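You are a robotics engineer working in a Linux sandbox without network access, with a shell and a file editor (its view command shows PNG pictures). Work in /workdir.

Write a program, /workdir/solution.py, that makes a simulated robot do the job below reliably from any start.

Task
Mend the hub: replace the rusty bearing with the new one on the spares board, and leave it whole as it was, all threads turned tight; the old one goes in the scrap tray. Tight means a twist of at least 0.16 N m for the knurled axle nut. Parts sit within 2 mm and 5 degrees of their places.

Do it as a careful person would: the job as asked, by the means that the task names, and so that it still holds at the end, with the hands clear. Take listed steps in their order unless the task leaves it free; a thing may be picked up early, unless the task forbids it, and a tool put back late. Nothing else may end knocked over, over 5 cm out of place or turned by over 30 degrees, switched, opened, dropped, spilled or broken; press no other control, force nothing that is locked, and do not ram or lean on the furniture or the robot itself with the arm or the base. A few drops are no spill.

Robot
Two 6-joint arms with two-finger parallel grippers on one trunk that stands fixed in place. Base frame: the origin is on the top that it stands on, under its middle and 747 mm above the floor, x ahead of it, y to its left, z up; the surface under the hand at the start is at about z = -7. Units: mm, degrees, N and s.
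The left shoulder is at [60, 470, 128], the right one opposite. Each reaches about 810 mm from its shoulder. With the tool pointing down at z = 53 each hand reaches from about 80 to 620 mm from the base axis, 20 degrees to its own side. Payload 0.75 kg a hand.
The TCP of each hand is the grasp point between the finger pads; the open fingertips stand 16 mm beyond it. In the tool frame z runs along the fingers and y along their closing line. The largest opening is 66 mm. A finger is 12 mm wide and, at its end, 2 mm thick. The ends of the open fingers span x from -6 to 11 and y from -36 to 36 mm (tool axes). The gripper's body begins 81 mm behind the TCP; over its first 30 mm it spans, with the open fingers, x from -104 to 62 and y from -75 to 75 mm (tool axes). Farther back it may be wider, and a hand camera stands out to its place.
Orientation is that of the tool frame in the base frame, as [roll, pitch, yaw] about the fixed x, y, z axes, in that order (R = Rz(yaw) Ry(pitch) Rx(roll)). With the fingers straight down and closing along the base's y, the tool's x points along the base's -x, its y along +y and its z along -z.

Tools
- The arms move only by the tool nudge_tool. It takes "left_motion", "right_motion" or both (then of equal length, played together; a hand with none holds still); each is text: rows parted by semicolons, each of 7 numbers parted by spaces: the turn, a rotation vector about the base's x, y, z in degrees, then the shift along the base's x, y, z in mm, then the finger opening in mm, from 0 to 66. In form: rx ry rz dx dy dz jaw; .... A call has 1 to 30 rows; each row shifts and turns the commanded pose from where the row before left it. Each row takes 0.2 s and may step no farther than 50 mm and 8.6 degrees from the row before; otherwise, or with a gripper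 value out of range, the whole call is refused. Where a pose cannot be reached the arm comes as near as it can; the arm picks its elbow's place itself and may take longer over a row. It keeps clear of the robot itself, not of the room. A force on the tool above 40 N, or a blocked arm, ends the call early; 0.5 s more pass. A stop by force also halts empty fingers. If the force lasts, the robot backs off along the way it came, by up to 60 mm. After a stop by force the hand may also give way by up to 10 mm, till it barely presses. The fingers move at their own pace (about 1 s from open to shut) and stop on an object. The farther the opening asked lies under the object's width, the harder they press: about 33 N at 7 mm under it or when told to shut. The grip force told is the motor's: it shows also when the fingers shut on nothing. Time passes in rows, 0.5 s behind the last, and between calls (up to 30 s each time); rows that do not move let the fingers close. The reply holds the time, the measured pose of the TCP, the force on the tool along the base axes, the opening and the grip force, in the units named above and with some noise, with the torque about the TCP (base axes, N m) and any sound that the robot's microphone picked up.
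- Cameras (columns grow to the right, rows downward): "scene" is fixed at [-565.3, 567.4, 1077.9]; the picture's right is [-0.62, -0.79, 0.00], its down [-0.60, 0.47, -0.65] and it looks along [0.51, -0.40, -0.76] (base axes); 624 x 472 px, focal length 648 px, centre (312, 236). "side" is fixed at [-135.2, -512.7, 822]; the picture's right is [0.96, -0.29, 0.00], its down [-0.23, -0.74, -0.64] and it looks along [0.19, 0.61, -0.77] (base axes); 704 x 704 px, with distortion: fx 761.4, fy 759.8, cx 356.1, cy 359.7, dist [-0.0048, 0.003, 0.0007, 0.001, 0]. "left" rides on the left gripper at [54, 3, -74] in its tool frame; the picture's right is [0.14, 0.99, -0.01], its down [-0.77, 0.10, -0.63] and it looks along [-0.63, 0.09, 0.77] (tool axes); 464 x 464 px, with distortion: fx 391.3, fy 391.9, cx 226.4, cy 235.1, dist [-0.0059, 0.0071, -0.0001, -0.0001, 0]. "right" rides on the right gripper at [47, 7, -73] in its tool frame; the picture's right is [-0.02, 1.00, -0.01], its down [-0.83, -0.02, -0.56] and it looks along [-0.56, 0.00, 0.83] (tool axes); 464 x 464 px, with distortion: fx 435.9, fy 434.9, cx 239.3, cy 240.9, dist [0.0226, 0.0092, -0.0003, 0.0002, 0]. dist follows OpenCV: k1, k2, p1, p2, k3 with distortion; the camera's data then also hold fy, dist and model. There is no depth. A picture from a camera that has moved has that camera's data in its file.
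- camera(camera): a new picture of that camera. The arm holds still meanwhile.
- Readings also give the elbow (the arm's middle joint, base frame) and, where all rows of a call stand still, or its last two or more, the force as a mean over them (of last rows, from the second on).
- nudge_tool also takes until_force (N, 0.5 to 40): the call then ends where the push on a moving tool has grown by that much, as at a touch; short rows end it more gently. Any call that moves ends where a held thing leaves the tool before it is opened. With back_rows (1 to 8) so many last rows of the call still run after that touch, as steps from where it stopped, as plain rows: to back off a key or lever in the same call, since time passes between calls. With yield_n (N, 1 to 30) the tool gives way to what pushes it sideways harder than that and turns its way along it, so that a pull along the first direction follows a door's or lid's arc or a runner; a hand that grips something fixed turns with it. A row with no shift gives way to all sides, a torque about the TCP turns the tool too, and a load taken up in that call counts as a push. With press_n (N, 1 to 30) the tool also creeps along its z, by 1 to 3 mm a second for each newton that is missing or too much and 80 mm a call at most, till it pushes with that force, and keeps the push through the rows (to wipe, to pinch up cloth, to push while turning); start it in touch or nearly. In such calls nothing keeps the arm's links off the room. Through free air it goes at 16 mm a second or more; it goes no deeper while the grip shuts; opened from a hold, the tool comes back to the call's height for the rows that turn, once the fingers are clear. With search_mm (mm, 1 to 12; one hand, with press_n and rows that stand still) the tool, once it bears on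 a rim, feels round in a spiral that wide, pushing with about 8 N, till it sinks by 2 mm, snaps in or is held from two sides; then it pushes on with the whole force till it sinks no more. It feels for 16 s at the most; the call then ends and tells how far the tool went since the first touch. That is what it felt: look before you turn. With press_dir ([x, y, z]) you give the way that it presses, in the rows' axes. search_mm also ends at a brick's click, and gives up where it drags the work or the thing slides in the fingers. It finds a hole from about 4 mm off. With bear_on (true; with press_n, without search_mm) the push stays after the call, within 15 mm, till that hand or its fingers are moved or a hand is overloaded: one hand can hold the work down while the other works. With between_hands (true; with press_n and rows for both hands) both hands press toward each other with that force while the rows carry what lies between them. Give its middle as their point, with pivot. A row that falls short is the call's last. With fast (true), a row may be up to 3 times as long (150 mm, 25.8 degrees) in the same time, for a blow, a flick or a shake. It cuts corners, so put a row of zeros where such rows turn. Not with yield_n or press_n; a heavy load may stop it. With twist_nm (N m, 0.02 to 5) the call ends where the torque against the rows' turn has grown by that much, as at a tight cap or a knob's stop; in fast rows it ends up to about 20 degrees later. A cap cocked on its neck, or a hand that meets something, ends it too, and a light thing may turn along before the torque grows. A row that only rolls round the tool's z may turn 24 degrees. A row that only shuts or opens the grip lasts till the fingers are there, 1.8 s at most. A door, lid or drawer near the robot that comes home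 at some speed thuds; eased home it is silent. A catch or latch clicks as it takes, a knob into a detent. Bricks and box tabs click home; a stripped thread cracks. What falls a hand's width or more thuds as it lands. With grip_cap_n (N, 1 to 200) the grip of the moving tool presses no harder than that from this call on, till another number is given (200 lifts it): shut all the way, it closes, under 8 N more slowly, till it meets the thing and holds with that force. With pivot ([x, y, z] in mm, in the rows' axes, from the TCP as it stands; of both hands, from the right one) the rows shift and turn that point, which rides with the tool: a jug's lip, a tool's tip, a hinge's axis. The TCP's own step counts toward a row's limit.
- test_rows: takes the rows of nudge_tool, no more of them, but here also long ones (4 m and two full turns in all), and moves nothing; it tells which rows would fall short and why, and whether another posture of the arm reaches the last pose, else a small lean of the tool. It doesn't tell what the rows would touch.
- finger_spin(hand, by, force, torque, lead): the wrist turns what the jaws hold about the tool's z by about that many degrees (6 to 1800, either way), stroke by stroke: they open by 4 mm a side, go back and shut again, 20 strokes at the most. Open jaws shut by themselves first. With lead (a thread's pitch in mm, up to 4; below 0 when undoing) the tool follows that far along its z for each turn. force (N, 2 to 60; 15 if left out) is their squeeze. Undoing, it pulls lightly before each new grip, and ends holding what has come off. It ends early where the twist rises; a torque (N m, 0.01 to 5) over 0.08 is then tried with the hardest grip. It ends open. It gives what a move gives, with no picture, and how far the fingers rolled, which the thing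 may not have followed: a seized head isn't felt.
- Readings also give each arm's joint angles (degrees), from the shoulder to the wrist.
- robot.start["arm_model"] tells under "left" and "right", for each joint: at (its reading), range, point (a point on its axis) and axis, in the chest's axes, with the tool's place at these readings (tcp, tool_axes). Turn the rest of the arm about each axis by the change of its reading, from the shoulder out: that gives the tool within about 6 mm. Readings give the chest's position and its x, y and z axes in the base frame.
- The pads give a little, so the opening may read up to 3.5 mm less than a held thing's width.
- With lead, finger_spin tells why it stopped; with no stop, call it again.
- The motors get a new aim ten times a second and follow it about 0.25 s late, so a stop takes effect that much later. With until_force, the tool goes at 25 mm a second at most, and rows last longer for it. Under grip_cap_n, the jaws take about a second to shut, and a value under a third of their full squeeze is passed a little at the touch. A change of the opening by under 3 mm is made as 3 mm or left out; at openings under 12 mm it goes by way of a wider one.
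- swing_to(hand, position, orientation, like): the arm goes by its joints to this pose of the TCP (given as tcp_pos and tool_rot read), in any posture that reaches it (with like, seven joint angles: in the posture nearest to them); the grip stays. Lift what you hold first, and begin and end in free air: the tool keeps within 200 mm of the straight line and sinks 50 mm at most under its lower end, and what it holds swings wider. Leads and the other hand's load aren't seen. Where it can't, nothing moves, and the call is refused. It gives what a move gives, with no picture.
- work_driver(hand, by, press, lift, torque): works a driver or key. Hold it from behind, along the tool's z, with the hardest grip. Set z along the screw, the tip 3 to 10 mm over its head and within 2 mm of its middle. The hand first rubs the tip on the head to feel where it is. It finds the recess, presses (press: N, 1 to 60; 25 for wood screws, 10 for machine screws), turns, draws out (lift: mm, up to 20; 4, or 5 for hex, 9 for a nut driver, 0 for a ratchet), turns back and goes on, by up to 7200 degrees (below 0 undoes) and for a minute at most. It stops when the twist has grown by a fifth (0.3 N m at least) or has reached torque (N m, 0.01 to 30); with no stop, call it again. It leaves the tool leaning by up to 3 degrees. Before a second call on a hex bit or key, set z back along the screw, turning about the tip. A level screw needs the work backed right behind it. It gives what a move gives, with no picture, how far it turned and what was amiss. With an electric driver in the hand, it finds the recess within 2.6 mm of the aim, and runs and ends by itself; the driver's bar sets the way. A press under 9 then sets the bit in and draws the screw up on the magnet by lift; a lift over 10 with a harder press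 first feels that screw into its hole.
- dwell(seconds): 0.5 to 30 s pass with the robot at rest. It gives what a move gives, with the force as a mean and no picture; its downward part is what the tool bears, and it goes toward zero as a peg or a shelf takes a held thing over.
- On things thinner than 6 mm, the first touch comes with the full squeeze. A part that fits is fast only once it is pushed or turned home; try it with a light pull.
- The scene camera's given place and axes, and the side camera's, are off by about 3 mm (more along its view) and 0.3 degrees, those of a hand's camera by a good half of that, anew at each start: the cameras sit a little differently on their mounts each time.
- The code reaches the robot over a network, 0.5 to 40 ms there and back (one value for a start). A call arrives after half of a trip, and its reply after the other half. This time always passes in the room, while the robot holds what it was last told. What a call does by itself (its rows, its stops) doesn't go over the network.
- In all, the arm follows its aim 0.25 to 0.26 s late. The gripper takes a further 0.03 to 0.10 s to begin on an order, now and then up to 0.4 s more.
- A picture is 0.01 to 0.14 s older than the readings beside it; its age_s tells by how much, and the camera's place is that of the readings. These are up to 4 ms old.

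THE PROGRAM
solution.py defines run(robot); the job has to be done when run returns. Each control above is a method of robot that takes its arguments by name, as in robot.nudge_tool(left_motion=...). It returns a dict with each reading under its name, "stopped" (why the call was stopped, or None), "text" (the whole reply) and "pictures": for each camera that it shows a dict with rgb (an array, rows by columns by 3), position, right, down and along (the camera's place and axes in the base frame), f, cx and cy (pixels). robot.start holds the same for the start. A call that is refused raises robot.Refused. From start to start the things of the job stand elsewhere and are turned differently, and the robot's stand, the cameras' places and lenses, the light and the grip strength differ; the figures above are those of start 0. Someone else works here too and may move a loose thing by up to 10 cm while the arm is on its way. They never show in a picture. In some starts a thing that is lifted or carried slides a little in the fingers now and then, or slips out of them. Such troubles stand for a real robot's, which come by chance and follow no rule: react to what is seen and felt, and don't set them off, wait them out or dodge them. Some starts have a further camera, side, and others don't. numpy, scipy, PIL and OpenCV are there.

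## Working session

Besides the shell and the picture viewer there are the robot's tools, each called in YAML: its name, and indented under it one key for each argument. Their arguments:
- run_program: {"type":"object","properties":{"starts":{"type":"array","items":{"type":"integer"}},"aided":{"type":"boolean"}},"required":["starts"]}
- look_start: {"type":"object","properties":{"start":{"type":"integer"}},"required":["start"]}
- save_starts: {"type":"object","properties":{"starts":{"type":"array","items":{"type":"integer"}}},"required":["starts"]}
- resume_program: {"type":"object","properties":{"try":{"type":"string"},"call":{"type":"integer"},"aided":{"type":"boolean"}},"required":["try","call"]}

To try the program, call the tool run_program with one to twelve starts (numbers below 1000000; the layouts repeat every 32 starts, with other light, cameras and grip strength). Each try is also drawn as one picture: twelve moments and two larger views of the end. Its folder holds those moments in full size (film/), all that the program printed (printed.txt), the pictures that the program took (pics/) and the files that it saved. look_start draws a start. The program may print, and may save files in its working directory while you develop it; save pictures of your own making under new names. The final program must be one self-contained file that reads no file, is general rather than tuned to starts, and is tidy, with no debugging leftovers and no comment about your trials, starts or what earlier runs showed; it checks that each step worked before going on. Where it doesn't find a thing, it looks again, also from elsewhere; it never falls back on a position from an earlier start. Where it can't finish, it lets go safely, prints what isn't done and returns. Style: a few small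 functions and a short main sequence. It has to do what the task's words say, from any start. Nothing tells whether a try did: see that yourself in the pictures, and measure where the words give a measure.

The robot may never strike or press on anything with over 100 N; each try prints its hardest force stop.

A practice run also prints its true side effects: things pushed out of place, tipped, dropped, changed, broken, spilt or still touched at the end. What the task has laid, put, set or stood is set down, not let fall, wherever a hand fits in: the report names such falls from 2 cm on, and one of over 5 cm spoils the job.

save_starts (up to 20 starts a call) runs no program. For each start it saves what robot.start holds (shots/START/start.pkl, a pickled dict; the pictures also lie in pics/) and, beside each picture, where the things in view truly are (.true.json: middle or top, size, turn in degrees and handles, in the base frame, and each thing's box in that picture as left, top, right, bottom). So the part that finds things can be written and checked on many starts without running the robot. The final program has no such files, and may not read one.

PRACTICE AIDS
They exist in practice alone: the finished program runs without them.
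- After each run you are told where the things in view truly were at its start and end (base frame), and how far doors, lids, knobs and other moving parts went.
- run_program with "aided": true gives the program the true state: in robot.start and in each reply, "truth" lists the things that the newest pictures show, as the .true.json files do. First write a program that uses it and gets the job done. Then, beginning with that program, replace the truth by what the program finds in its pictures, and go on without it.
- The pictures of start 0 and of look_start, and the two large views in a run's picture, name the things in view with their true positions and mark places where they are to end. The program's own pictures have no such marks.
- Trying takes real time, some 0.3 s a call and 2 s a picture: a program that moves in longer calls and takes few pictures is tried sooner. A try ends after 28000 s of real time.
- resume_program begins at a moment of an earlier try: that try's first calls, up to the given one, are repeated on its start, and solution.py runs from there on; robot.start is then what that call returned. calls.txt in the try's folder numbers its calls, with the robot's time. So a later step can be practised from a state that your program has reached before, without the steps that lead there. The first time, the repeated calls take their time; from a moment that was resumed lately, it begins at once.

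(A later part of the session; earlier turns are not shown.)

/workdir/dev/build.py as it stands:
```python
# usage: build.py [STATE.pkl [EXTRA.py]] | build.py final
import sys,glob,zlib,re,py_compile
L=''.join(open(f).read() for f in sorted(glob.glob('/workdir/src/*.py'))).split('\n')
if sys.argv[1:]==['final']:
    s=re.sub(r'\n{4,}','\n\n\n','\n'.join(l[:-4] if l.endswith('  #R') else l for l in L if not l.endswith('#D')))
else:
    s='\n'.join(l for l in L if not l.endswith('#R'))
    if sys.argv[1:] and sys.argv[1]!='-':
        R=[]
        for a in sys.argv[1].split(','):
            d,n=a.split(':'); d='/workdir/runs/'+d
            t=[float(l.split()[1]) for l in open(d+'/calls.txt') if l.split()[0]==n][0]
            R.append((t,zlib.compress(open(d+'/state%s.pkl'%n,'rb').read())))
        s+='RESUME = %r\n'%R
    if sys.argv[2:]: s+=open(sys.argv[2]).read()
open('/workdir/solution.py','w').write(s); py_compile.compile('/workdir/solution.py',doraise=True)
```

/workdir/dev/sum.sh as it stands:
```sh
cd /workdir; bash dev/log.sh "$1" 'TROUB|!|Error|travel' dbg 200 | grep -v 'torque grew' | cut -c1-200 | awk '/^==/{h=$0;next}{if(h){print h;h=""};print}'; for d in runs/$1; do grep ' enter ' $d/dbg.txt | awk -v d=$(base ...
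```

```bash
cd /workdir && sed -n 1,130p src/f_handle.py
```

```text
# ---------------------------------------------------------------- handling loose parts

LEANS = (30, 15, 45, 0, -20, -45)       # between the fingers and the axis of a part that is only to be moved


def grips(bench, arm, part, pose, leans):
    """Tool poses that grip a part with fairly level jaws, the handiest first; a tipped part is taken from above."""
    heading, height = arm.heading(pose[:3, 3]) + 2 * arm.veer, part.pinch
    liked = pointing(pose[:3, 3], heading, leans[0] * (not tipped(pose)))
    if tipped(pose):
        height, leans = part.waist, [side * tilt_of(pose) + more for side in (1, -1) for more in (0, 15, -15)]
    poses = (withdrawn(pose @ pointing([0, 0, height * bench.size], heading + swing, lean), -2.5 * tipped(pose))
             for lean in leans for swing in range(-180, 180, 15))
    return sorted((each for each in poses if abs(each[2, 1]) < 0.45 and each[2, 2] < -0.55),
                  key=lambda each: norm(gap(each, liked)[3:]) + 10 * abs(each[2, 1]))


def carries(arm, place, tilts=(0,)):
    """Tool poses that hold the load at a place, upright or at one of some tilts, the handiest first."""
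    held = inv(arm.hold)
    held = upright([0, 0, 0], np.degrees(np.arctan2(held[0, 1], held[1, 1]))) @ held
    for tilt, swing in product(tilts, SWINGS):
        low = apply(leaning(tilt), arm.load.rims)[:, 2].min() * bool(tilt)
        yield upright(place, arm.heading(place) + swing) @ raised(leaning(tilt), -low) @ held


def placings(arm, place):
    """Tool poses that set the load down at a place; a ring may touch down with its edge."""
    if arm.load.ring_like:
        return carries(arm, place, (0, 15, -15, 30, -30, 50, -50))
    return carries(arm, place, (tilt_of(-arm.hold), -tilt_of(-arm.hold)) if tipped(-arm.hold) else (0,))


def grasp(bench, arm, part, rest, pose, over=0):
    """Lower the open fingers round a part that rests in a pose, from some height over it, and grip it."""
    arm.span = part.span(rest) * bench.size
    arm.jaw = arm.span + (7 if part in bench.stack else 18)
    arm.move(raised(pose, apply(rest, part.rims * bench.size)[:, 2].max() - pose[2, 3] + over + 14))
    if arm.creep(pose, stride=10) > 3 + 2.5 * tipped(rest):
        raise Trouble(f'the fingers do not get round the {part.name}')
    arm.grip(0)
    note(' grasp', part.name, arm.width, arm.squeeze, 'f', arm.force, (inv(arm.pose) @ rest)[:3, 3], level=2)  #D
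    if not arm.holds:
        raise Trouble(f'the fingers missed the {part.name}')
    arm.load, arm.hold = part, inv(arm.pose) @ rest
    check_load(bench, arm)


def check_load(bench, arm):
    """Measure in a picture how the load sits in the fingers now."""
    part, view, size, held = arm.load, arm.view(past_load=False), bench.size, arm.pose @ arm.hold
    model = replace(part, colour='', screens=part.solids_of([AXLE] * (part in bench.stack)))
    poses = [fit(view, model, search(view, model, held, size, 0), size, (2, 2, 1, 0.7))]
    for tilt in (0, -0.2, 0.2):
        pose = search(view, model, arm.pose @ frame(rotation=turn([0, tilt, 0])) @ arm.hold, size, 7, 8)
        poses.append(fit(view, model, pose, size, (4, 4, 4, 4 if tilt else 1)))
    scores = [match(view, model, pose, size)[0] - doubt for pose, doubt in zip(poses, (0, 0.08, 0.18, 0.18))]
    shown(view, model, poses[np.argmax(scores)], size, 'hand', scores=np.round(scores, 2), slid=gap(inv(arm.pose) @ poses[np.argmax(scores)], arm.hold) * [1, 1, 1, 57, 57, 57], free=gap(inv(arm.pose) @ poses[1], arm.hold) * [1, 1, 1, 57, 57, 57], held_=held, tool_=arm.pose)  #D
    if max(scores) < 0.33 or not arm.holds:
        raise Trouble(f'the {part.name} is not in the fingers')
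    arm.hold = inv(arm.pose) @ poses[np.argmax(scores)]


def let_go(arm, rise):
    """Open the fingers a little and draw them off upward."""
    arm.grip(arm.width + 14)
    arm.load = None
    arm.move(raised(arm.target, rise))


def back_off(arm):
    """Open the fingers wide and draw them back from what they helped to hold."""
    arm.load = None
    arm.grip(66)
    arm.move(withdrawn(arm.target, 60))
    arm.busy = False


def way_to_grip(bench, part, taker, leans):
    """The arm that is to take a loose part, its leans and its pose; if possible, the taker at these leans."""
    rest, ways = bench.loose[part], ((taker, leans), (taker, LEANS), (bench.other(taker), LEANS))
    for room, (arm, tilts) in product((10, 0) if 10 < tilt_of(rest) < 55 else (0,), ways):
        pose = bench.roomiest(arm, grips(bench, arm, part, rest, tilts), [part, TRAY], part.span(rest) + 18, 50, room)
        if pose is not None:
            return arm, tilts, pose
    raise NoRoom(f'no hand has room to grip the {part.name}')


def pick_up(bench, part, taker, leans):
    """Take a loose part that has been found, once a close look shows it lying as expected."""
    for _ in range(4):
        known = bench.loose[part]
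        arm, tilts, pose = way_to_grip(bench, part, taker, leans)
        arm.jaw = min(part.span(known) + 24, 66)
        bulky = tipped(known) or part.radius > BEARING.radius
        stands = [backed(arm, pose, 75), withdrawn(pose, 110)] * int(bulky) + [withdrawn(pose, 50)]
        bench.travel(arm, next((each for each in stands if bench.fits(arm, [each], [part], arm.jaw, 0)), stands[-1]))
        if not sees(bench, arm.view(), part, known, 30):
            raise Trouble(f'the {part.name} is no longer where it was')
        rest = bench.loose[part]
        options = grips(bench, arm, part, rest, tilts) or [rest @ inv(known) @ pose]
        grip = min(options, key=lambda each: norm(gap(each, pose)[3:]))
        agrees = rest[:3, 2] @ known[:3, 2] > 0.98 and norm(gap(rest, known)[:2]) < 10
        if agrees and bench.fits(arm, [grip], [part, TRAY], part.span(rest) + 18, 30, -3):
            grasp(bench, arm, part, rest, grip)
            del bench.loose[part]
            return arm.move(raised(arm.target, 45))
    raise Trouble(f'it is not to be seen how the {part.name} lies')


def set_down(bench, arm, place):
    """Set the load down at a place by touch, and let go."""
    part = arm.load
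    pose = bench.posture(arm, placings(arm, place), [TRAY], part.width + 18)
    rest = pose @ arm.hold
    bench.travel(arm, raised(pose, 50))
    check_load(bench, arm)
    arm.move(raised(rest @ inv(arm.hold), 28))
    if arm.creep(raised(rest @ inv(arm.hold), 8), stride=6) > 2 or arm.creep(raised(rest @ inv(arm.hold), -12)) < 0.5:
        raise Trouble(f'the {part.name} does not come to rest where it should')
    bench.loose[part] = frame((arm.pose @ arm.hold)[:3, 3])
    note(' set', part.name, bench.loose[part][:3, 3])  #D
    let_go(arm, 50)


def free_spot(bench, arm, taker, leans):
    """A bare place on the table where the arm can set its load down and the taker can grip it, or None."""
    margin = np.min([CELL * ndimage.distance_transform_edt(bench.bare), distances(bench.hub) - 75,
                     *(distances(pose[:3, 3]) - part.radius - 5 for part, pose in bench.loose.items())], axis=0)
    cost = 0.3 * distances(bench.hub) - 4 * np.minimum(margin - arm.load.radius, 45) - np.minimum(distances(0), 170)
```

View /workdir/tmp/g2.png

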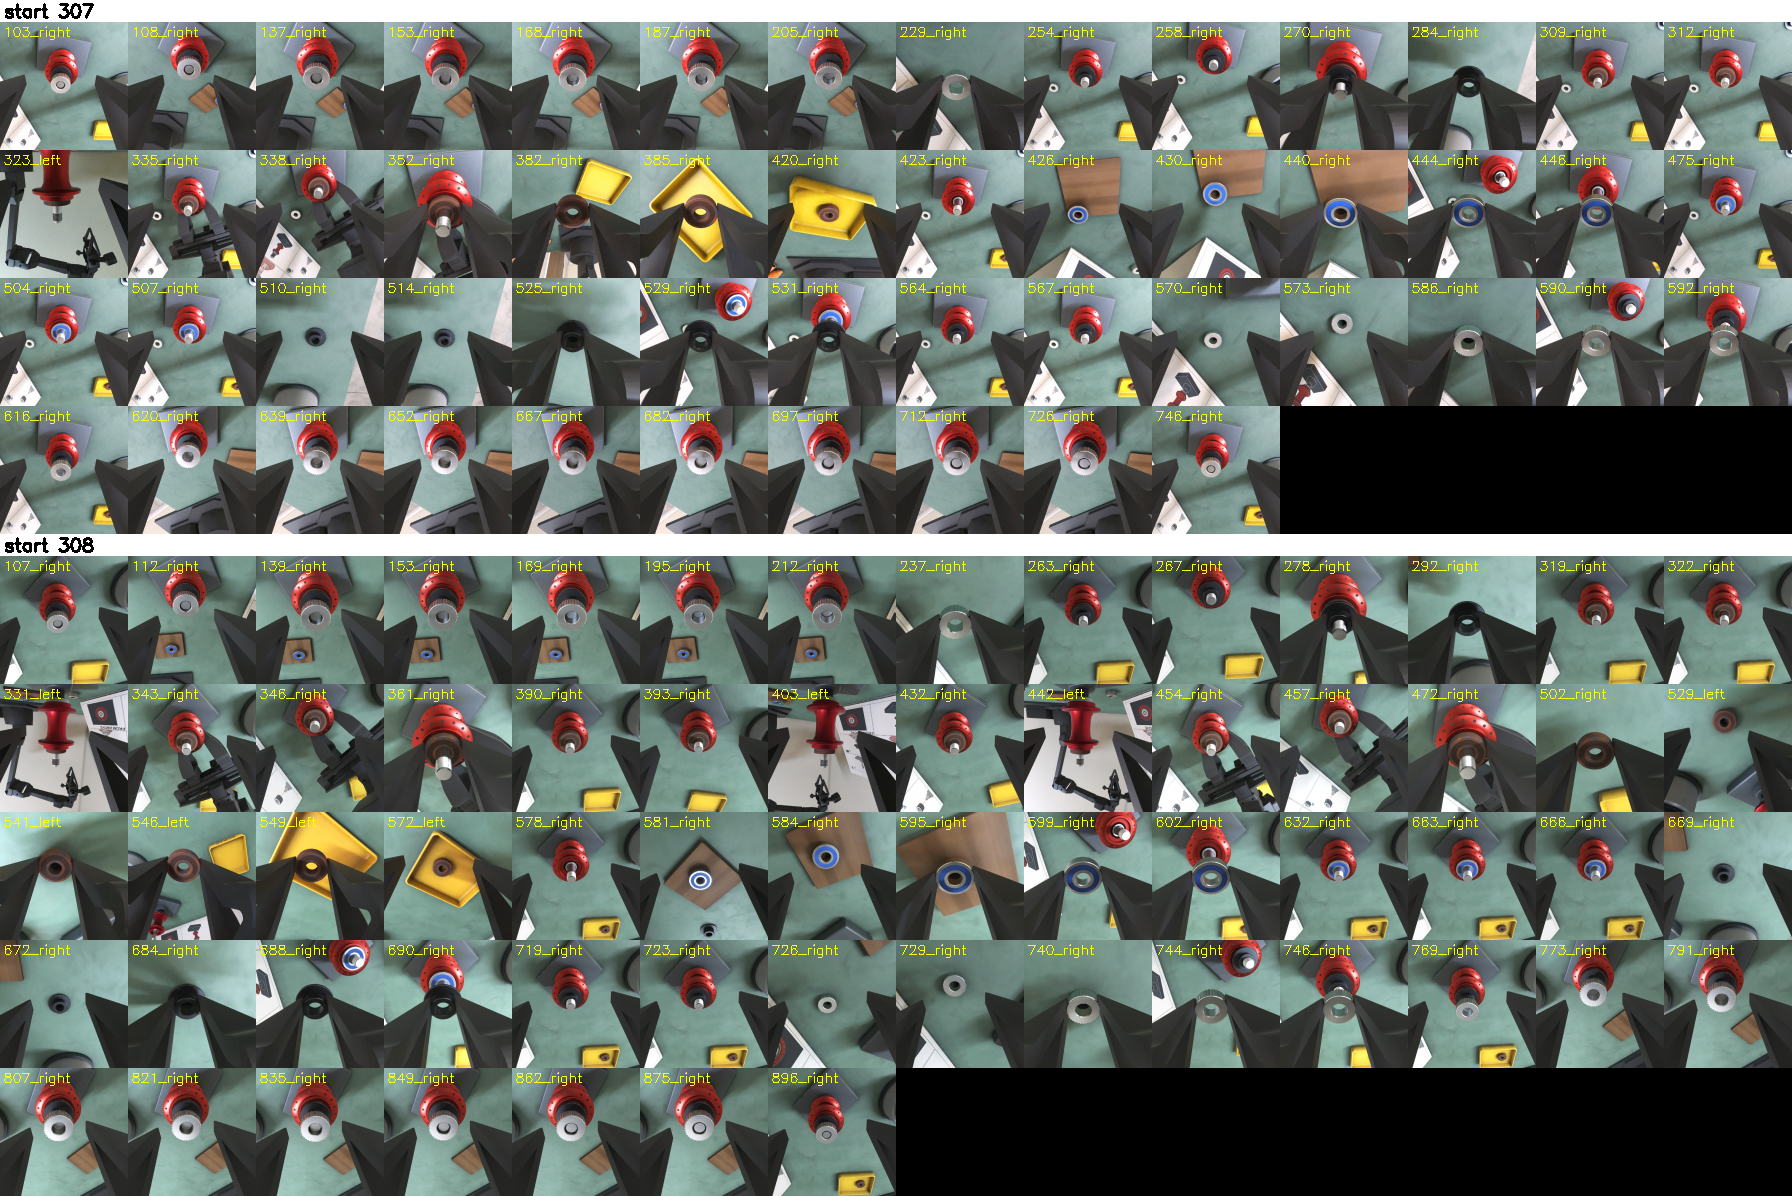

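```bash
cd /workdir && python3 dev/build.py && grep -n 'RESUME *=' solution.py && cat dev/log.sh
```

```text
1553:RESUME = None  #D
# usage: log.sh RUNGLOB [grep-regex [file [width]]]
cd /workdir; for d in runs/$1; do echo "== ${d#runs/}"; grep -E "${2:-.}" $d/${3:-dbg}.txt | tr -d "',[]" | tr -s ' ' | cut -c1-${4:-170}; done
```

run_program:
  starts: [300,301,303,304,306,308]
  aided: true

```text
start 300: the program ran to its end; ended at 1013 s after 801 calls; force stops 1, the hardest at 40 N; side effects: none; picture: runs/068_start300/film.png
truly, at the start (base frame, mm): axle stand middle [205.0, -134.0, 67.0], turned 95.0 degrees; hub shell middle [205.0, -134.0, 78.0], turned 95.0 degrees; bearing middle [103.0, 250.0, 9.0], turned -104.0 degrees; dust cap middle [205.0, -134.0, 120.0], turned 95.0 degrees; knurled axle nut middle [205.0, -134.0, 133.0], turned 95.0 degrees; rusty bearing middle [205.0, -134.0, 109.0], turned 95.0 degrees; scrap tray top [14.0, -218.0, 0.0], turned -108.0 degrees
truly, at the end (base frame, mm): axle stand middle [198.0, -128.0, 67.0], turned 87.0 degrees; bearing middle [198.0, -128.0, 47.0], turned 77.0 degrees; hub shell middle [198.0, -128.0, 78.0], turned 75.0 degrees; bearing middle [198.0, -128.0, 109.0], turned 168.0 degrees; dust cap middle [199.0, -128.0, 120.0], turned 89.0 degrees; knurled axle nut middle [198.0, -128.0, 133.0], turned 140.0 degrees; rusty bearing middle [20.0, -223.0, 5.0], turned 120.0 degrees; scrap tray top [14.0, -218.0, 0.0], turned -108.0 degrees; spares board middle [123.0, 258.0, 0.0], turned 73.0 degrees
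The axle nut is tight at 0.35 N m.
The hub is mended, and the rusty bearing is in the scrap tray.

start 301: the program ran to its end; ended at 1097 s after 846 calls; force stops 0; side effects: none; picture: runs/068_start301/film.png
truly, at the start (base frame, mm): axle stand middle [132.0, 46.0, 72.0], turned -53.0 degrees; hub shell middle [132.0, 46.0, 84.0], turned -53.0 degrees; bearing middle [209.0, -228.0, 10.0], turned -138.0 degrees; dust cap middle [132.0, 46.0, 130.0], turned -53.0 degrees; knurled axle nut middle [132.0, 46.0, 146.0], turned 165.0 degrees; rusty bearing middle [132.0, 46.0, 118.0], turned -53.0 degrees; scrap tray top [144.0, 214.0, 0.0], turned 94.0 degrees; hub leaflet middle [494.0, 27.0, 129.0], turned -93.0 degrees; scrap tray middle [144.0, 214.0, 7.0], turned -86.0 degrees; spares board middle [193.0, -223.0, 1.0], turned -77.0 degrees; orange t-shirt middle [412.0, 505.0, 29.0], its own corners (two of the hem, then the upper outer ends) [[386.0, 587.0, -2.0], [415.0, 513.0, -2.0], [321.0, 444.0, -3.0], [478.0, 571.0, -3.0]], the middle of its top edge [396.0, 412.0, -2.0], 21% lying open
truly, at the end (base frame, mm): axle stand middle [132.0, 46.0, 72.0], turned -53.0 degrees; hub shell middle [132.0, 46.0, 84.0], turned -51.0 degrees; bearing middle [132.0, 46.0, 118.0], turned -110.0 degrees; dust cap middle [132.0, 46.0, 130.0], turned -46.0 degrees; knurled axle nut middle [132.0, 46.0, 143.0], turned -27.0 degrees; rusty bearing middle [123.0, 221.0, 5.0], turned 15.0 degrees; scrap tray top [144.0, 214.0, 0.0], turned 94.0 degrees; orange t-shirt middle [412.0, 505.0, 29.0], its own corners (two of the hem, then the upper outer ends) [[386.0, 587.0, -2.0], [415.0, 513.0, -2.0], [321.0, 444.0, -3.0], [478.0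, 571.0, -3.0]], the middle of its top edge [396.0, 412.0, -2.0], 21% lying open; spares board middle [197.0, -224.0, 1.0], turned -78.0 degrees; scrap tray middle [144.0, 214.0, 7.0], turned -86.0 degrees
The axle nut is tight at 0.30 N m.
The hub is mended, and the rusty bearing is in the scrap tray.

start 303: the program ran to its end; ended at 913 s after 702 calls; force stops 0; side effects: none; picture: runs/068_start303/film.png
truly, at the start (base frame, mm): axle stand middle [158.0, 18.0, 78.0], turned -106.0 degrees; hub shell middle [158.0, 18.0, 90.0], turned -106.0 degrees; bearing middle [180.0, -187.0, 5.0], turned -122.0 degrees; dust cap middle [158.0, 18.0, 137.0], turned -106.0 degrees; knurled axle nut middle [158.0, 18.0, 153.0], turned -31.0 degrees; rusty bearing middle [158.0, 18.0, 125.0], turned -106.0 degrees; scrap tray top [219.0, 226.0, 3.0], turned 37.0 degrees; hub leaflet middle [479.0, -57.0, 132.0], turned -103.0 degrees; scrap tray middle [219.0, 226.0, 10.0], turned -143.0 degrees; spares board middle [241.0, -286.0, 3.0], turned -94.0 degrees; orange t-shirt middle [487.0, 486.0, 32.0], its own corners (two of the hem, then the upper outer ends) [[474.0, 571.0, 1.0], [492.0, 494.0, 1.0], [388.0, 439.0, 0.0], [562.0, 541.0, 0.0]], the middle of its top edge [458.0, 396.0, 1.0], 21% lying open
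truly, at the end (base frame, mm): axle stand middle [158.0, 18.0, 78.0], turned -106.0 degrees; hub shell middle [158.0, 17.0, 90.0], turned -109.0 degrees; bearing middle [158.0, 18.0, 125.0], turned -154.0 degrees; dust cap middle [158.0, 17.0, 137.0], turned -110.0 degrees; knurled axle nut middle [158.0, 18.0, 150.0], turned -7.0 degrees; rusty bearing middle [222.0, 225.0, 9.0], turned -105.0 degrees; scrap tray top [219.0, 226.0, 3.0], turned 37.0 degrees; orange t-shirt middle [487.0, 486.0, 32.0], its own corners (two of the hem, then the upper outer ends) [[474.0, 571.0, 1.0], [492.0, 494.0, 1.0], [388.0, 439.0, 0.0], [562.0, 541.0, 0.0]], the middle of its top edge [458.0, 396.0, 1.0], 21% lying open; spares board middle [241.0, -286.0, 3.0], turned -94.0 degrees; scrap tray middle [219.0, 226.0, 10.0], turned -143.0 degrees
The axle nut is tight at 0.31 N m.
The hub is mended, and the rusty bearing is in the scrap tray.

start 304: the program ran to its end; ended at 1120 s after 926 calls; force stops 0; side effects: none; picture: runs/068_start304/film.png
truly, at the start (base frame, mm): axle stand middle [156.0, -104.0, 70.0], turned -67.0 degrees; bearing middle [98.0, -252.0, 1.0], turned 99.0 degrees; hub shell middle [156.0, -104.0, 82.0], turned -67.0 degrees; bearing middle [156.0, -104.0, 115.0], turned -67.0 degrees; dust cap middle [156.0, -104.0, 127.0], turned -67.0 degrees; knurled axle nut middle [156.0, -104.0, 140.0], turned 52.0 degrees; scrap tray top [179.0, 205.0, 0.0], turned 81.0 degrees; hub leaflet middle [395.0, -13.0, 128.0], turned -101.0 degrees; scrap tray middle [179.0, 205.0, 6.0], turned -99.0 degrees; spares board middle [67.0, -316.0, 0.0], turned -117.0 degrees
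truly, at the end (base frame, mm): axle stand middle [156.0, -104.0, 70.0], turned -67.0 degrees; hub shell middle [155.0, -104.0, 82.0], turned -67.0 degrees; bearing middle [156.0, -104.0, 115.0], turned -67.0 degrees; dust cap middle [156.0, -104.0, 127.0], turned 38.0 degrees; knurled axle nut middle [156.0, -104.0, 140.0], turned 13.0 degrees; rusty bearing middle [200.0, 186.0, 5.0], turned -97.0 degrees; scrap tray top [180.0, 205.0, 0.0], turned 82.0 degrees; orange t-shirt middle [466.0, 372.0, 28.0], its own corners (two of the hem, then the upper outer ends) [[468.0, 458.0, -3.0], [471.0, 379.0, -3.0], [360.0, 344.0, -3.0], [550.0, 413.0, -3.0]], the middle of its top edge [421.0, 289.0, -2.0], 21% lying open; scrap tray middle [180.0, 205.0, 6.0], turned -98.0 degrees; spares board middle [67.0, -316.0, 0.0], turned -117.0 degrees
The axle nut is tight at 0.34 N m.
The hub is mended, and the rusty bearing is in the scrap tray.

start 306: the program ran to its end; ended at 1006 s after 789 calls; force stops 0; side effects: none; picture: runs/068_start306/film.png
truly, at the start (base frame, mm): axle stand middle [142.0, -26.0, 75.0], turned -19.0 degrees; hub shell middle [142.0, -26.0, 87.0], turned -19.0 degrees; bearing middle [90.0, -344.0, 4.0], turned -6.0 degrees; dust cap middle [142.0, -26.0, 133.0], turned -19.0 degrees; knurled axle nut middle [142.0, -26.0, 146.0], turned -19.0 degrees; rusty bearing middle [142.0, -26.0, 121.0], turned -19.0 degrees; scrap tray top [176.0, 177.0, 2.0], turned 75.0 degrees; hub leaflet middle [425.0, -151.0, 131.0], turned -96.0 degrees; scrap tray middle [176.0, 177.0, 9.0], turned -105.0 degrees; spares board middle [151.0, -310.0, 2.0], turned -112.0 degrees; orange t-shirt middle [516.0, 343.0, 31.0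], its own corners (two of the hem, then the upper outer ends) [[517.0, 430.0, 0.0], [522.0, 350.0, 0.0], [411.0, 314.0, 0.0], [599.0, 386.0, 0.0]], the middle of its top edge [473.0, 260.0, 1.0], 21% lying open
truly, at the end (base frame, mm): axle stand middle [142.0, -26.0, 75.0], turned -19.0 degrees; bearing middle [142.0, -26.0, 53.0], turned -19.0 degrees; hub shell middle [142.0, -26.0, 87.0], turned -14.0 degrees; bearing middle [142.0, -27.0, 121.0], turned -22.0 degrees; dust cap middle [142.0, -27.0, 133.0], turned -41.0 degrees; knurled axle nut middle [142.0, -26.0, 146.0], turned -50.0 degrees; rusty bearing middle [182.0, 162.0, 8.0], turned 75.0 degrees; scrap tray top [176.0, 177.0, 2.0], turned 75.0 degrees; orange t-shirt middle [516.0, 343.0, 31.0], its own corners (two of the hem, then the upper outer ends) [[517.0, 430.0, 0.0], [522.0, 350.0, 0.0], [411.0, 314.0, 0.0], [599.0, 386.0, 0.0]], the middle of its top edge [473.0, 260.0, 1.0], 21% lying open; hub leaflet middle [425.0, -151.0, 131.0], turned -96.0 degrees; spares board middle [151.0, -310.0, 2.0], turned -112.0 degrees; scrap tray middle [176.0, 177.0, 9.0], turned -105.0 degrees
The axle nut is tight at 0.31 N m.
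The hub is mended, and the rusty bearing is in the scrap tray.

start 308: the program ran to its end; ended at 920 s after 735 calls; force stops 0; side effects: none; picture: runs/068_start308/film.png
truly, at the start (base frame, mm): axle stand middle [166.0, -60.0, 64.0], turned -156.0 degrees; hub shell middle [166.0, -60.0, 75.0], turned -156.0 degrees; bearing middle [118.0, -245.0, 5.0], turned 7.0 degrees; dust cap middle [166.0, -60.0, 117.0], turned -156.0 degrees; knurled axle nut middle [166.0, -60.0, 132.0], turned -87.0 degrees; rusty bearing middle [166.0, -60.0, 106.0], turned -156.0 degrees; scrap tray top [174.0, 237.0, -4.0], turned 70.0 degrees; hub leaflet middle [421.0, -71.0, 125.0], turned -103.0 degrees; scrap tray middle [174.0, 237.0, 3.0], turned -110.0 degrees; spares board middle [108.0, -242.0, -4.0], turned -89.0 degrees
truly, at the end (base frame, mm): axle stand middle [167.0, -60.0, 64.0], turned -156.0 degrees; hub shell middle [167.0, -60.0, 75.0], turned -144.0 degrees; bearing middle [167.0, -60.0, 106.0], turned 3.0 degrees; dust cap middle [167.0, -60.0, 117.0], turned -154.0 degrees; knurled axle nut middle [167.0, -60.0, 130.0], turned 94.0 degrees; rusty bearing middle [165.0, 249.0, 1.0], turned -121.0 degrees; scrap tray top [178.0, 239.0, -4.0], turned 70.0 degrees; orange t-shirt middle [478.0, 419.0, 25.0], its own corners (two of the hem, then the upper outer ends) [[478.0, 506.0, -6.0], [484.0, 427.0, -6.0], [373.0, 389.0, -7.0], [561.0, 463.0, -7.0]], the middle of its top edge [436.0, 336.0, -6.0], 21% lying open; scrap tray middle [178.0, 239.0, 3.0], turned -110.0 degrees; spares board middle [108.0, -242.0, -4.0], turned -89.0 degrees; hub leaflet middle [421.0, -71.0, 125.0], turned -103.0 degrees
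The axle nut is tight at 0.31 N m.
The hub is mended, and the rusty bearing is in the scrap tray.
```

```bash
cd /workdir && cp tmp/final_067.py solution.py && bash dev/sum.sh '068_*' | cut -c1-220; for s in 300 301 303 308; do echo "=== $s"; grep -E 'grasp rusty| pull [0-9]|helper holds|TROUBLE' runs/068_start$s/dbg*.txt | sed 's/^[^:]*://' | tr -d "',[]" | tr -s ' ' | cut -c1-170 | head -24; done
```

```text
== 068_start300
753/958 ! right stopped in row 6 (right hand): the force on the tool passed its limit at 40 N (the readings are from after the stop); the commanded pose is now the measured one 205.98 -136.55 141.73 1
753/958 TROUBLE the right arm was stopped on its way | mount:1630 screw_down:1521 tighten:1487 roll:573 play:493
== 068_start301
430/576 TROUBLE the scrap tray is not to be seen | remove:1621 scrap:1257 find_tray:942
== 068_start306
537/688 TROUBLE the fingers missed the dust cap | mount:1628 slide_on:1390 over_axle:1356 fetch:1233 pick_up:1130 grasp:1069
=== 300
312/395 helper holds 26.9 0.14 -0.16 1.03 (axle st 205 -134 67 0)
1630 screw_down:1521 tighten:1487 roll:573 play:493
=== 301
269/360 helper holds 29.5 -0.24 0. 0.13 (axle st 132 46 72 0)
1621 scrap:1257 find_tray:942
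=== 303
269/364 helper holds 30.5 0.26 0.29 0.94 (axle st 158 18 78 0)
=== 308
294/377 helper holds 26.2 -0.36 -0.5 1.12 (axle st 166 -60 64 0)
```

```bash
cd /workdir && cat src/c_arm.py; ls runs/068_start300
```

```text
# ---------------------------------------------------------------- moving

PINCH, TIP, PALM = 12, 4, 86                                # from the pinch point to the TCP, fingertips and palm
SAG = np.radians([0, 22, 13, 13, 13, 0]) / 10000            # of each joint, per mm of lever
GIVE = 0.001 / np.array([43, 265, 227, 37, 37, 10])         # and per mm of lever and N on the tool
FRICTION = np.radians([0.14, 0, 0.39, 0.16, 0.18, 0.15])    # how far a joint's aim must lead to move it
LOADED = np.radians([0, 0.0017, 0, 0, 0, 0])                # and how much more per mm of lever
LIMITS = np.radians([[-170, -88, 14, -85, -100, -175], [170, 78, 165, 85, 122, 175]])
STRAIGHT = np.radians(15)                                   # the least bend of the wrist for a straight move
CRANK = (0, -11.2, 0, 11.2, 0, 0, 0)                        # what the joints read when the arm stands straight
HOPS = (0, 40, 100, 180, 200)                               # how high a way across the table may rise
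HAND = np.array([(0, 0, -127, 38), (0, 0, -172, 40), (0, 0, -212, 45), (0, 50, -112, 30), (0, -50, -112, 30),
                 (55, 5, -91, 13), (-50, 0, -134, 16), (-84, 0, -129, 30)])     # spheres: x, y, z, radius
FINGER = np.array([(13, 10, -57, 15), (-13, 10, -57, 15), (0, 5, -24, 13), (0, 2, -4, 4)])
FINGER_CORNERS = np.array([(7.5, 0, 6), (-4, 0, 6), (7.5, 3, 6), (26, 3, -56), (-22, 5, -56), (26, 20, -56)])


class Arm:
    """One arm: its kinematics with their calibration, and moves that allow for sag and joint friction."""

    def __init__(self, robot, hand):
        self.robot, self.hand = robot, hand
        model = robot.start['arm_model'][hand]
        joints = np.array([model['point'][k] for k in (1, 3, 5)] + [model['tcp']])
        self.shoulder = joints[0] + robot.start['chest position']
        self.links = norm(np.diff(joints, axis=0), axis=1) + [0, 0, PINCH]
        self.offset, self.base, self.barred, self.veer = np.zeros(6), frame([0, 0, 4]), [], 0
        self.jaw, self.load, self.hold, self.span, self.busy = 66, None, None, 0, False
        self.senses = np.where([1, 0, 0, 1, 0, 1], model['axis'][0][2], 1)
        side = np.sign(self.shoulder[1])
        self.home = pointing(self.shoulder + [270, -60 * side, 190], -12 * side)
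        self.read(robot.start)
        self.mount = self.bracket = inv(self.reading) @ camera_pose(robot.start['pictures'][hand])
        self.aim = self.reading
        self.wake()

    def wake(self):
        """Start afresh from where the arm stands."""
        self.goal, self.trim, self.lead, self.pull = self.joints, np.zeros(6), np.zeros(6), 0
        self.anchor()

    def anchor(self):
        """Command the present goal outright, because the sum of many relative steps drifts."""
        aim = self.aim_for(self.goal)
        angles = Rotation.from_matrix(aim[:3, :3]).as_euler('xyz', degrees=True)
        posture = np.insert(self.senses * np.degrees(self.goal), 2, 0) + CRANK
        with suppress(self.robot.Refused):
            self.read(self.robot.swing_to(hand=self.hand, position=apply(aim, [0, 0, -PINCH]).tolist(),
                                          orientation=angles.tolist(), like=posture.tolist()))
            self.aim = aim
            heard(self, self.reply)  #D
        if self.aim is not aim: note('  ! anchor refused')  #D

    def chain(self, joints):
        """The elbow's place and the tool's pose as the motors read them."""
        upper, fore = Rotation.from_euler('ZY', [joints[:2], [joints[0], joints[1] + joints[2]]]).as_matrix()
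        tool = fore @ Rotation.from_euler('ZYZ', joints[3:]).as_matrix()
        elbow = self.shoulder + upper[:, 2] * self.links[0]
        return elbow, frame(elbow + fore[:, 2] * self.links[1] + tool[:, 2] * self.links[2], tool)

    def solve(self, pose):
        """The inverse of chain."""
        upper, fore, hand = self.links
        x, y, z = pose[:3, 3] - pose[:3, 2] * hand - self.shoulder
        bend = np.arccos(np.clip((x * x + y * y + z * z - upper ** 2 - fore ** 2) / (2 * upper * fore), -1, 1))
        lean = np.arctan2(np.hypot(x, y), z) - np.arctan2(fore * np.sin(bend), upper + fore * np.cos(bend))
        wrist = Rotation.from_euler('ZY', [np.arctan2(y, x), lean + bend]).as_matrix().T @ pose[:3, :3]
        twist = (np.arctan2(wrist[1, 2], wrist[0, 2]) + np.pi / 2) % np.pi - np.pi / 2
        wrist = turn([0, 0, -twist]) @ wrist
        return np.array([np.arctan2(y, x), lean, bend, twist,
                         np.arctan2(wrist[0, 2], wrist[2, 2]), np.arctan2(wrist[1, 0], wrist[1, 1])])

    def pose_at(self, joints):
        return self.base @ self.chain(joints + self.offset)[1]

    def joints_for(self, pose):
        return self.solve(inv(self.base) @ pose) - self.offset

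    @property
    def pose(self):
        return self.pose_at(self.joints)

    @property
    def target(self):
        return self.pose_at(self.goal)

    @property
    def holds(self):
        """Whether the fingers stand as far apart as what they are meant to grip is wide."""
        return -4 < self.width - self.span < 2

    def heading(self, place):
        """The way the hand likes to face at a place."""
        return np.degrees(np.arctan2(place[1] - self.shoulder[1], place[0] - self.shoulder[0])) + self.veer

    def spheres(self, joints, jaw):
        """Spheres that cover the forearm, the hand and the fingers."""
        elbow, pose = self.chain(joints + self.offset)
        balls = np.vstack([HAND] + [(FINGER + [0, jaw / 2, 0, 0]) * [1, side, 1, 1] for side in (1, -1)])
        balls[:, :3] = apply(self.base @ pose, balls[:, :3])
        return np.vstack([np.linspace([*elbow, 45], balls[2], 6)[:-1], balls])

    def read(self, reply):
        rotation = Rotation.from_euler('xyz', reply[self.hand + '_tool_rot'], degrees=True).as_matrix()
        self.reading = frame(reply[self.hand + '_tcp_pos'], rotation) @ frame([0, 0, PINCH])
        self.joints, self.width = self.solve(self.reading), reply[self.hand + '_grip_width']
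        self.squeeze = reply[self.hand + '_finger_force']  #D
        if abs(reply[self.hand + '_joint angles'][4]) > 95: note('  ! flipped', reply[self.hand + '_joint angles'])  #D
        self.force, self.twist = reply[self.hand + '_force'][2], reply[self.hand + '_moment'][2]
        self.reply = reply  #D

    def aim_for(self, joints):
        """The pose to command so that the joints come to these angles, and pull up with the set force."""
        lever = np.array([self.chain(joints + step)[1][2, 3] for step in np.eye(6) / 1000])
        lever = 1000 * (lever - self.chain(joints)[1][2, 3])
        lead = (FRICTION + LOADED * abs(lever)) * self.lead
        return self.chain(joints + self.trim + lead + (SAG + GIVE * self.pull) * lever)[1]

    def play(self, path, rest=0, **options):
        """Run through a list of joint goals and then some rows at rest; tells whether no twist stopped it."""
        rows, tcp = [], frame([0, 0, -PINCH])
        path = [self.goal] + list(path)
        for index, joints in enumerate(path):
            ahead = path[min(index + 2, len(path) - 1)] - self.goal
            self.lead = np.clip(self.lead + ahead / np.radians(0.16), -1, 1)
            aim = self.aim_for(joints)
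            step = gap(aim @ tcp, self.aim @ tcp)
            count = 1 if options.get('fast') else int(max(norm(step[:3]) / 45, norm(step[3:]) / 0.14)) + 1
            rows += [[*np.degrees(step[3:] / count), *step[:3] / count, self.jaw]] * count
            self.goal, self.aim = joints, aim
        rows += [[0] * 6 + [self.jaw]] * rest
        for first in range(0, len(rows), 30):
            text = ';'.join(' '.join(f'{value:.4f}' for value in row) for row in rows[first:first + 30])
            try:
                reply = self.robot.nudge_tool(**{self.hand + '_motion': text}, **options)
            except self.robot.Refused as refusal:
                raise Trouble(f'a move of the {self.hand} arm was refused') from refusal
            self.read(reply)
            heard(self, reply)  #D
            if reply['stopped'] or 'out of reach' in reply['text']:
                self.goal, self.aim = self.joints, self.reading
                self.barred += [self.joints] * ('out of reach' in reply['text'])
                if 'torque grew' in reply['text']:
                    return False
                raise Trouble(f'the {self.hand} arm was stopped on its way')
        return True

    def follow(self, path):
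        """Run through joint goals in free air; where the wrist is nearly straight, only a swing keeps its posture."""
        for straight, piece in groupby(path, key=lambda joints: abs(joints[4]) < STRAIGHT):
            piece = list(piece)
            if straight:
                for self.goal in piece[::-2][::-1]:
                    self.anchor()
            else:
                self.play(piece)
        self.anchor()

    def line(self, pose, step):
        """Joint goals along the straight line to a pose."""
        way = gap(pose, self.target)
        count = int(max(norm(way[:3]) / step, norm(way[3:]) / np.radians(5))) + 1
        return [self.joints_for(shifted(self.target, way * share)) for share in np.linspace(0, 1, count + 1)[1:]]

    def curve(self, *knots):
        """Joint goals along a smooth curve through the given ones."""
        spline = CubicSpline(np.linspace(0, 1, len(knots)), knots)
        sweep = [self.pose_at(joints) for joints in spline(np.linspace(0, 1, 9))]
        steps = np.array([gap(*pair) for pair in zip(sweep[1:], sweep)])
        count = int(8 * max(norm(steps[:, :3], axis=1).max() / 25, norm(steps[:, 3:], axis=1).max() / 0.11)) + 1
        return list(spline(np.linspace(0, 1, count + 1)[1:]))

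    def above(self, pose, height):
        """The pose raised by a height; for the greatest, the home pose swung to its side."""
        if height < HOPS[-1]:
            return raised(pose, height)
        return self.pose_at(np.r_[self.joints_for(pose)[0], self.joints_for(self.home)[1:]])

    def route(self, pose, lift, drop, inward):
        """Joint goals that lead up, across with a bulge toward the shoulder, and down to a pose."""
        start, end = self.joints_for(self.above(self.target, lift)), self.joints_for(self.above(pose, drop))
        middle = self.pose_at((start + end) / 2)
        bulge = frame(apply(upright([0, 0, 0], self.heading(middle[:3, 3])), [-inward, 0, 0]))
        middle = self.joints_for(bulge @ middle) if inward else (start + end) / 2
        return self.curve(self.goal, start) + self.curve(start, middle, end) + self.curve(end, self.joints_for(pose))

    def move(self, pose, step=8):
        self.play(self.line(pose, step))

    def creep(self, pose, stride=1, force=4):
        """Inch straight up or down to a pose, unless the resistance grows by force first; gives the mm left."""
        way = np.sign(self.pose[2, 3] - pose[2, 3])
        height, left, free = way * (self.target[2, 3] - pose[2, 3]), abs(self.pose[2, 3] - pose[2, 3]), [8 - way]
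        trace = []  #D
        while left > 0.4 and height > -10:
            height -= np.clip(left / 3, 1, stride)
            astray = gap(self.target, self.pose) * [1, 1, 0, 0.5, 0.5, 0.5]
            self.trim = np.clip(self.trim + self.joints_for(shifted(self.target, astray / 2)) - self.goal, -0.03, 0.03)
            self.move(raised(pose, way * height), 3)
            before, left = left, way * (self.pose[2, 3] - pose[2, 3])
            trace.append('%.1f/%.0f' % (left, way * self.force))  #D
            if before - left > 0.6:
                free.append(way * self.force)
            if way * self.force > np.median(free) + force:
                break
        note('   creep', int(way), ' '.join(trace), 'aim', round(height, 1), gap(self.pose, pose)[:2], 'trim', np.degrees(self.trim).round(1), level=2)  #D
        return left

    def relax(self):
        """Stay where the arm is without pushing."""
        self.goal = self.joints_for(raised(self.target, self.pose[2, 3] - self.target[2, 3]))
        self.trim, self.lead, self.pull = self.joints - self.goal, np.zeros(6), 0
        self.play([])

    def grip(self, jaw):
        self.jaw = np.clip(jaw, 0, 66)
        self.relax()
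        self.play([], rest=1)

    def roll(self, angle, rise=0, step=22, **options):
        """Turn the last joint to an angle, while the tool rises."""
        end = self.joints_for(raised(self.target, rise))
        end[5] = np.radians(angle)
        count = int(np.degrees(abs(end[5] - self.goal[5])) / step) + 1
        return self.play(np.linspace(self.goal, end, count + 1)[1:], fast=step > 8, **options)

    def view(self, past_load=True):
        """A picture from the hand's camera, in which the fingers and as a rule the load do not count."""
        picture = self.robot.camera(camera=self.hand)['pictures'][self.hand]
        self.joints = self.solve(camera_pose(picture) @ inv(self.bracket))
        view = View(picture, self.pose @ self.mount)
        for side in (1, -1):
            view.hide(apply(self.pose, (FINGER_CORNERS + [0, self.width / 2 + bool(self.load), 0]) * [1, side, 1]))
        if self.load and past_load:
            view.hide(apply(self.pose @ self.hold, self.load.rims * [1.16, 1.16, 1.05]))
        return view


all.txt
calls.txt
dbg.txt
film
film.png
pics
printed.txt
shown.pkl
solution.py
state2.pkl
state238.pkl
state294.pkl
state297.pkl
state32.pkl
state388.pkl
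state525.pkl
state580.pkl
state60.pkl
state85.pkl
```

```bash
cd /workdir && for s in 300 301 303 308; do echo "=== $s"; awk '/grasp rusty/ && !d {p=1} p{print; if(/creep/){p=0;d=1}}' runs/068_start$s/all.txt | tr -d "',[]" | tr -s ' ' | cut -c1-190; done; echo; echo "=== tighten 300"; awk -F/ '$1>=700' runs/068_start300/all.txt | tr -d "',[]" | tr -s ' ' | grep -vE 'fit|shown|look' | cut -c1-260 | head -60
```

```text
=== 300
336/422 grasp rusty bearing 29.0 33.3 f 0.2 -0.27 -0.03 6.11
337/422 see hand rusty bearing 206.07 -130.22 109.16 -0.2 -0.5 0.77 scores 0.77 0.69 0.61 0.46 slid -0.32 0.3 0.29 0.03 -0.57 -0. free -0.42 0.3 0.38 0.02 -0.89 -0. p41
338/424 pull 5.0 -0.51 -0.05 0.11 -9.7 0.13 29.0 (hub she 205 -133 78 0) (rusty b 205 -134 110 0)
339/426 pull 5.7 -0.18 -0.15 1.92 -12.8 -0.21 29.0 (hub she 205 -133 78 0) (rusty b 205 -134 111 0)
340/428 pull 6.4 -0.43 -0.2 5.96 -8.3 0.01 29.0 (hub she 205 -133 78 0) (rusty b 205 -134 115 2)
341/430 pull 7.1 -0.1 -0.04 7.21 -3.0 -0.09 29.0 (hub she 205 -133 78 0) (rusty b 205 -134 117 2)
351/440 creep -1 26.7/8 20.3/8 14.9/9 8.5/8 6.1/8 4.9/8 2.9/8 1.4/8 0.1/8 aim -0.1 -0.08 -0.32 trim 0.1 0. -0. -0.1 -0.1 0.3
=== 301
293/391 grasp rusty bearing 31.5 33.0 f 2.7 -0.72 -0.54 6.7 
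294/391 see hand rusty bearing 126.96 47.51 116.84 0.4 0.2 0.78 scores 0.78 0.7 0.52 0.44 slid -0.19 -0.04 0.21 0.03 -0.42 -0. free -0.36 -0.06 0.39 0.12 -0.78 -0. p39
295/393 pull 5.0 0.32 -0.27 0.58 -7.7 0.13 31.5 (hub she 132 46 84 0) (rusty b 132 46 118 0)
296/395 pull 5.7 0.11 -0.29 1.47 -5.2 -0.24 31.5 (hub she 132 46 84 0) (rusty b 132 46 119 0)
297/397 pull 6.4 0.02 -0.42 6.56 -7.7 0.07 31.5 (hub she 132 46 84 0) (rusty b 132 46 124 1)
307/408 creep -1 30.4/8 23.8/8 18.5/7 12.3/7 7.6/8 5.4/8 4.0/8 1.7/8 -1.2/7 aim -0.4 0.35 -0.21 trim -0.2 0.1 -0.2 0.1 -0.1 -0.2
=== 303
292/394 grasp rusty bearing 31.9 33.1 f 6.4 -0.45 1.15 6.64
293/394 see hand rusty bearing 156.23 19.49 119.04 0. 0.5 0.75 scores 0.75 0.67 0.59 0.47 slid -0.21 -0.47 0.22 0.18 -0.44 0. free -0.3 -0.49 0.33 0.27 -0.65 0. p39
294/396 pull 5.0 -0.23 0.3 0.65 -13.0 0.24 31.9 (hub she 157 17 90 0) (rusty b 157 18 125 0)
295/398 pull 5.7 -0.52 0.73 1.05 -9.3 -0.26 31.9 (hub she 157 18 90 0) (rusty b 158 18 125 1)
296/400 pull 6.4 -0.39 1.14 1.55 -11.6 0.26 31.9 (hub she 158 18 90 0) (rusty b 158 18 126 1)
297/402 pull 7.1 -0.38 0.71 1.86 -8.7 -0.18 31.9 (hub she 157 18 90 0) (rusty b 158 18 126 1)
298/404 pull 7.8 0.22 1.13 9.87 -6.5 0.07 31.9 (hub she 157 17 90 0) (rusty b 158 18 134 3)
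306/412 creep -1 25.4/2 22.1/7 16.8/8 10.6/8 4.8/8 0.5/7 -0.1/7 aim 2.4 -0.28 0.05 trim 0. 0.1 -0.2 0. 0.1 0.2
=== 308
318/406 grasp rusty bearing 29.0 33.4 f 0.0 0.62 0.01 6.5 
319/406 see hand rusty bearing 160.84 -60.98 109.18 -0.2 -0.5 0.8 scores 0.8 0.72 0.61 0.5 slid -1.03 -0.07 0.53 -0.18 -0.54 -0. free -1.15 -0.06 0.6 -0.29 -0.86 -0. p40
320/408 pull 5.0 0.41 -0.42 0.11 -9.4 0.24 29.0 (hub she 166 -60 75 0) (rusty b 166 -60 107 0)
321/410 pull 5.7 0.1 -0.12 1.49 -5.6 -0.27 29.0 (hub she 166 -60 75 0) (rusty b 166 -60 108 0)
322/412 pull 6.4 0.04 -0.12 2.41 -10.5 0.16 29.0 (hub she 166 -60 75 0) (rusty b 166 -60 109 0)
323/414 pull 7.1 -0.1 -0.17 6.72 -6.8 -0.08 29.0 (hub she 166 -60 75 0) (rusty b 166 -60 113 0)
334/425 creep -1 28.4/8 21.4/8 15.5/8 9.6/8 6.5/7 4.2/7 2.3/8 0.9/8 0.8/8 0.0/7 aim -0.8 -0.56 -0.08 trim -0.1 0.3 -0.4 -0. 0.1 -0.2

=== tighten 300
705/883 creep 1 7.9/6 5.2/4 1.8/5 1.7/5 0.8/5 -0.3/5 aim 0.8 0.04 -0.12 trim -0. -0. 0. 0.1 -0.1 0. 
707/885 nut 4.1 206.3 -130.53 0.13 0.27 5.81 24.6 16.2 (axle st 205 -134 67 0) (knurled 205 -134 135 0)
713/896 see hub hub shell 206.04 -129.99 52.23 0.4 -0.3 0.66 p75
713/896 see axle axle nut 206.59 -130.41 133.75 -0. -0. 0.77 lift 2.55 p75
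719/902 creep 1 8.7/6 6.1/6 3.2/6 1.2/5 0.9/5 -0.2/5 aim 0.6 0.19 0.7 trim 0.2 0. -0.1 -0. 0. 0.1
721/904 nut 2.6 206.63 -130.41 0.12 0.19 5.55 24.6 16.2 (axle st 205 -134 67 0) (knurled 205 -134 134 0)
727/918 see hub hub shell 206.01 -130.1 52.06 0.3 -0.2 0.65 p76
727/918 see axle axle nut 206.49 -130.48 132.8 -0. -0. 0.78 lift 1.6 p76
733/924 creep 1 7.7/4 6.4/5 3.4/5 1.6/5 1.5/6 0.3/5 aim 0.4 -0.54 0.45 trim -0. 0.1 -0.2 0.1 0. -0.1
735/926 nut 1.6 206.56 -130.47 0.04 0.43 6.72 24.4 15.5 (axle st 205 -134 67 0) (knurled 205 -134 133 0)
736/931 ! right stopped in row 14 (right hand): the torque grew by the amount asked; the commanded pose is now the measured one 209.28 -133.08 138.94 1.4 0.7 1.9
739/934 tighten -73 lag 1.26 0.1 95.0 154.0
740/936 tighten -71 lag 0.73 0.04 95.0 154.0
741/938 tighten -69 lag 0.81 0.06 95.0 154.0
742/940 tighten -67 lag 1.20 0.11 95.0 154.0
743/941 tighten -65 lag 1.32 0.13 95.0 154.0
744/943 tighten -63 lag 1.22 0.17 95.0 153.0
745/944 tighten -61 lag 0.95 0.1 93.0 151.0
746/947 tighten -59 lag 0.85 0.11 91.0 150.0
747/948 tighten -57 lag 1.52 0.15 91.0 149.0
748/950 tighten -55 lag 1.62 0.24 90.0 148.0
749/952 tighten -53 lag 1.67 0.21 90.0 148.0
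750/953 tighten -51 lag 0.82 0.15 88.0 147.0
751/955 tighten -49 lag 1.36 0.16 87.0 145.0
752/956 tighten -47 lag 1.04 0.09 87.0 145.0
753/958 ! right stopped in row 6 (right hand): the force on the tool passed its limit at 40 N (the readings are from after the stop); the commanded pose is now the measured one 205.98 -136.55 141.73 1.9 0.6 6.6
753/958 TROUBLE the right arm was stopped on its way | mount:1630 screw_down:1521 tighten:1487 roll:573 play:493
760/965 STEP mount axle nut (axle st 198 -128 67 0) (knurled 198 -128 133 0)
760/965 travel right 200.43 -153.35 185.77 65. 9. 88. 2. 85. -15. room 37 ends 37 7
763/968 see hub hub shell 198.63 -124.76 52.14 0.4 -0.1 0.68 p77
767/973 see hub hub shell 198.97 -124.28 51.89 0.6 -0.2 0.61 p78
767/973 see axle axle nut 199.85 -124.55 133.01 0. -0. 0.76 lift 1.82 p78
779/985 creep 1 31.4/5 26.9/6 21.9/1 19.0/5 14.9/4 11.6/5 7.7/5 5.3/6 3.2/4 2.1/5 0.6/6 0.4/6 aim -0.0 -0.56 0.48 trim 0.2 -0.1 0.1 -0.1 -0.1 0. 
781/987 nut 1.8 199.93 -124.61 -0.13 0.44 6. 23.9 15.7 (axle st 198 -128 67 0) (knurled 198 -128 133 0)
782/988 ! right stopped in row 5 (right hand): the torque grew by the amount asked; the commanded pose is now the measured one 199.97 -124.11 139.02 -0.5 0.3 0.7
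785/992 tighten -142 lag 2.24 0.21 87.0 143.0
786/994 tighten -140 lag 2.31 0.24 87.0 141.0
787/996 tighten -138 lag 2.49 0.35 87.0 140.0
790/999 travel right 194.32 -147.62 185.77 66. 9. 88. 2. 85. -15. room 31 ends 32 22
793/1005 see hub hub shell 198.8 -124.8 51.95 0.4 -0. 0.67 p79
793/1005 see axle axle nut 199.25 -124.8 131.57 -0. 0. 0.77 lift 0.37 p79
793/1005 mounted axle nut 0.36960187181463766 (axle st 198 -128 67 0) (knurled 198 -128 133 0)
797/1008 travel right 330.1 -410.1 318. 11. -2. 74. 2. 110. 1. room 37 ends 37 17
801/1013 END (axle st 198 -128 67 0) (bearing 198 -128 47 0) (hub she 198 -128 78 0) (bearing 198 -128 109 0) (dust ca 199 -128 120 0) (knurled 198 -128 133 0) (rusty b 20 -223 5 0)
```

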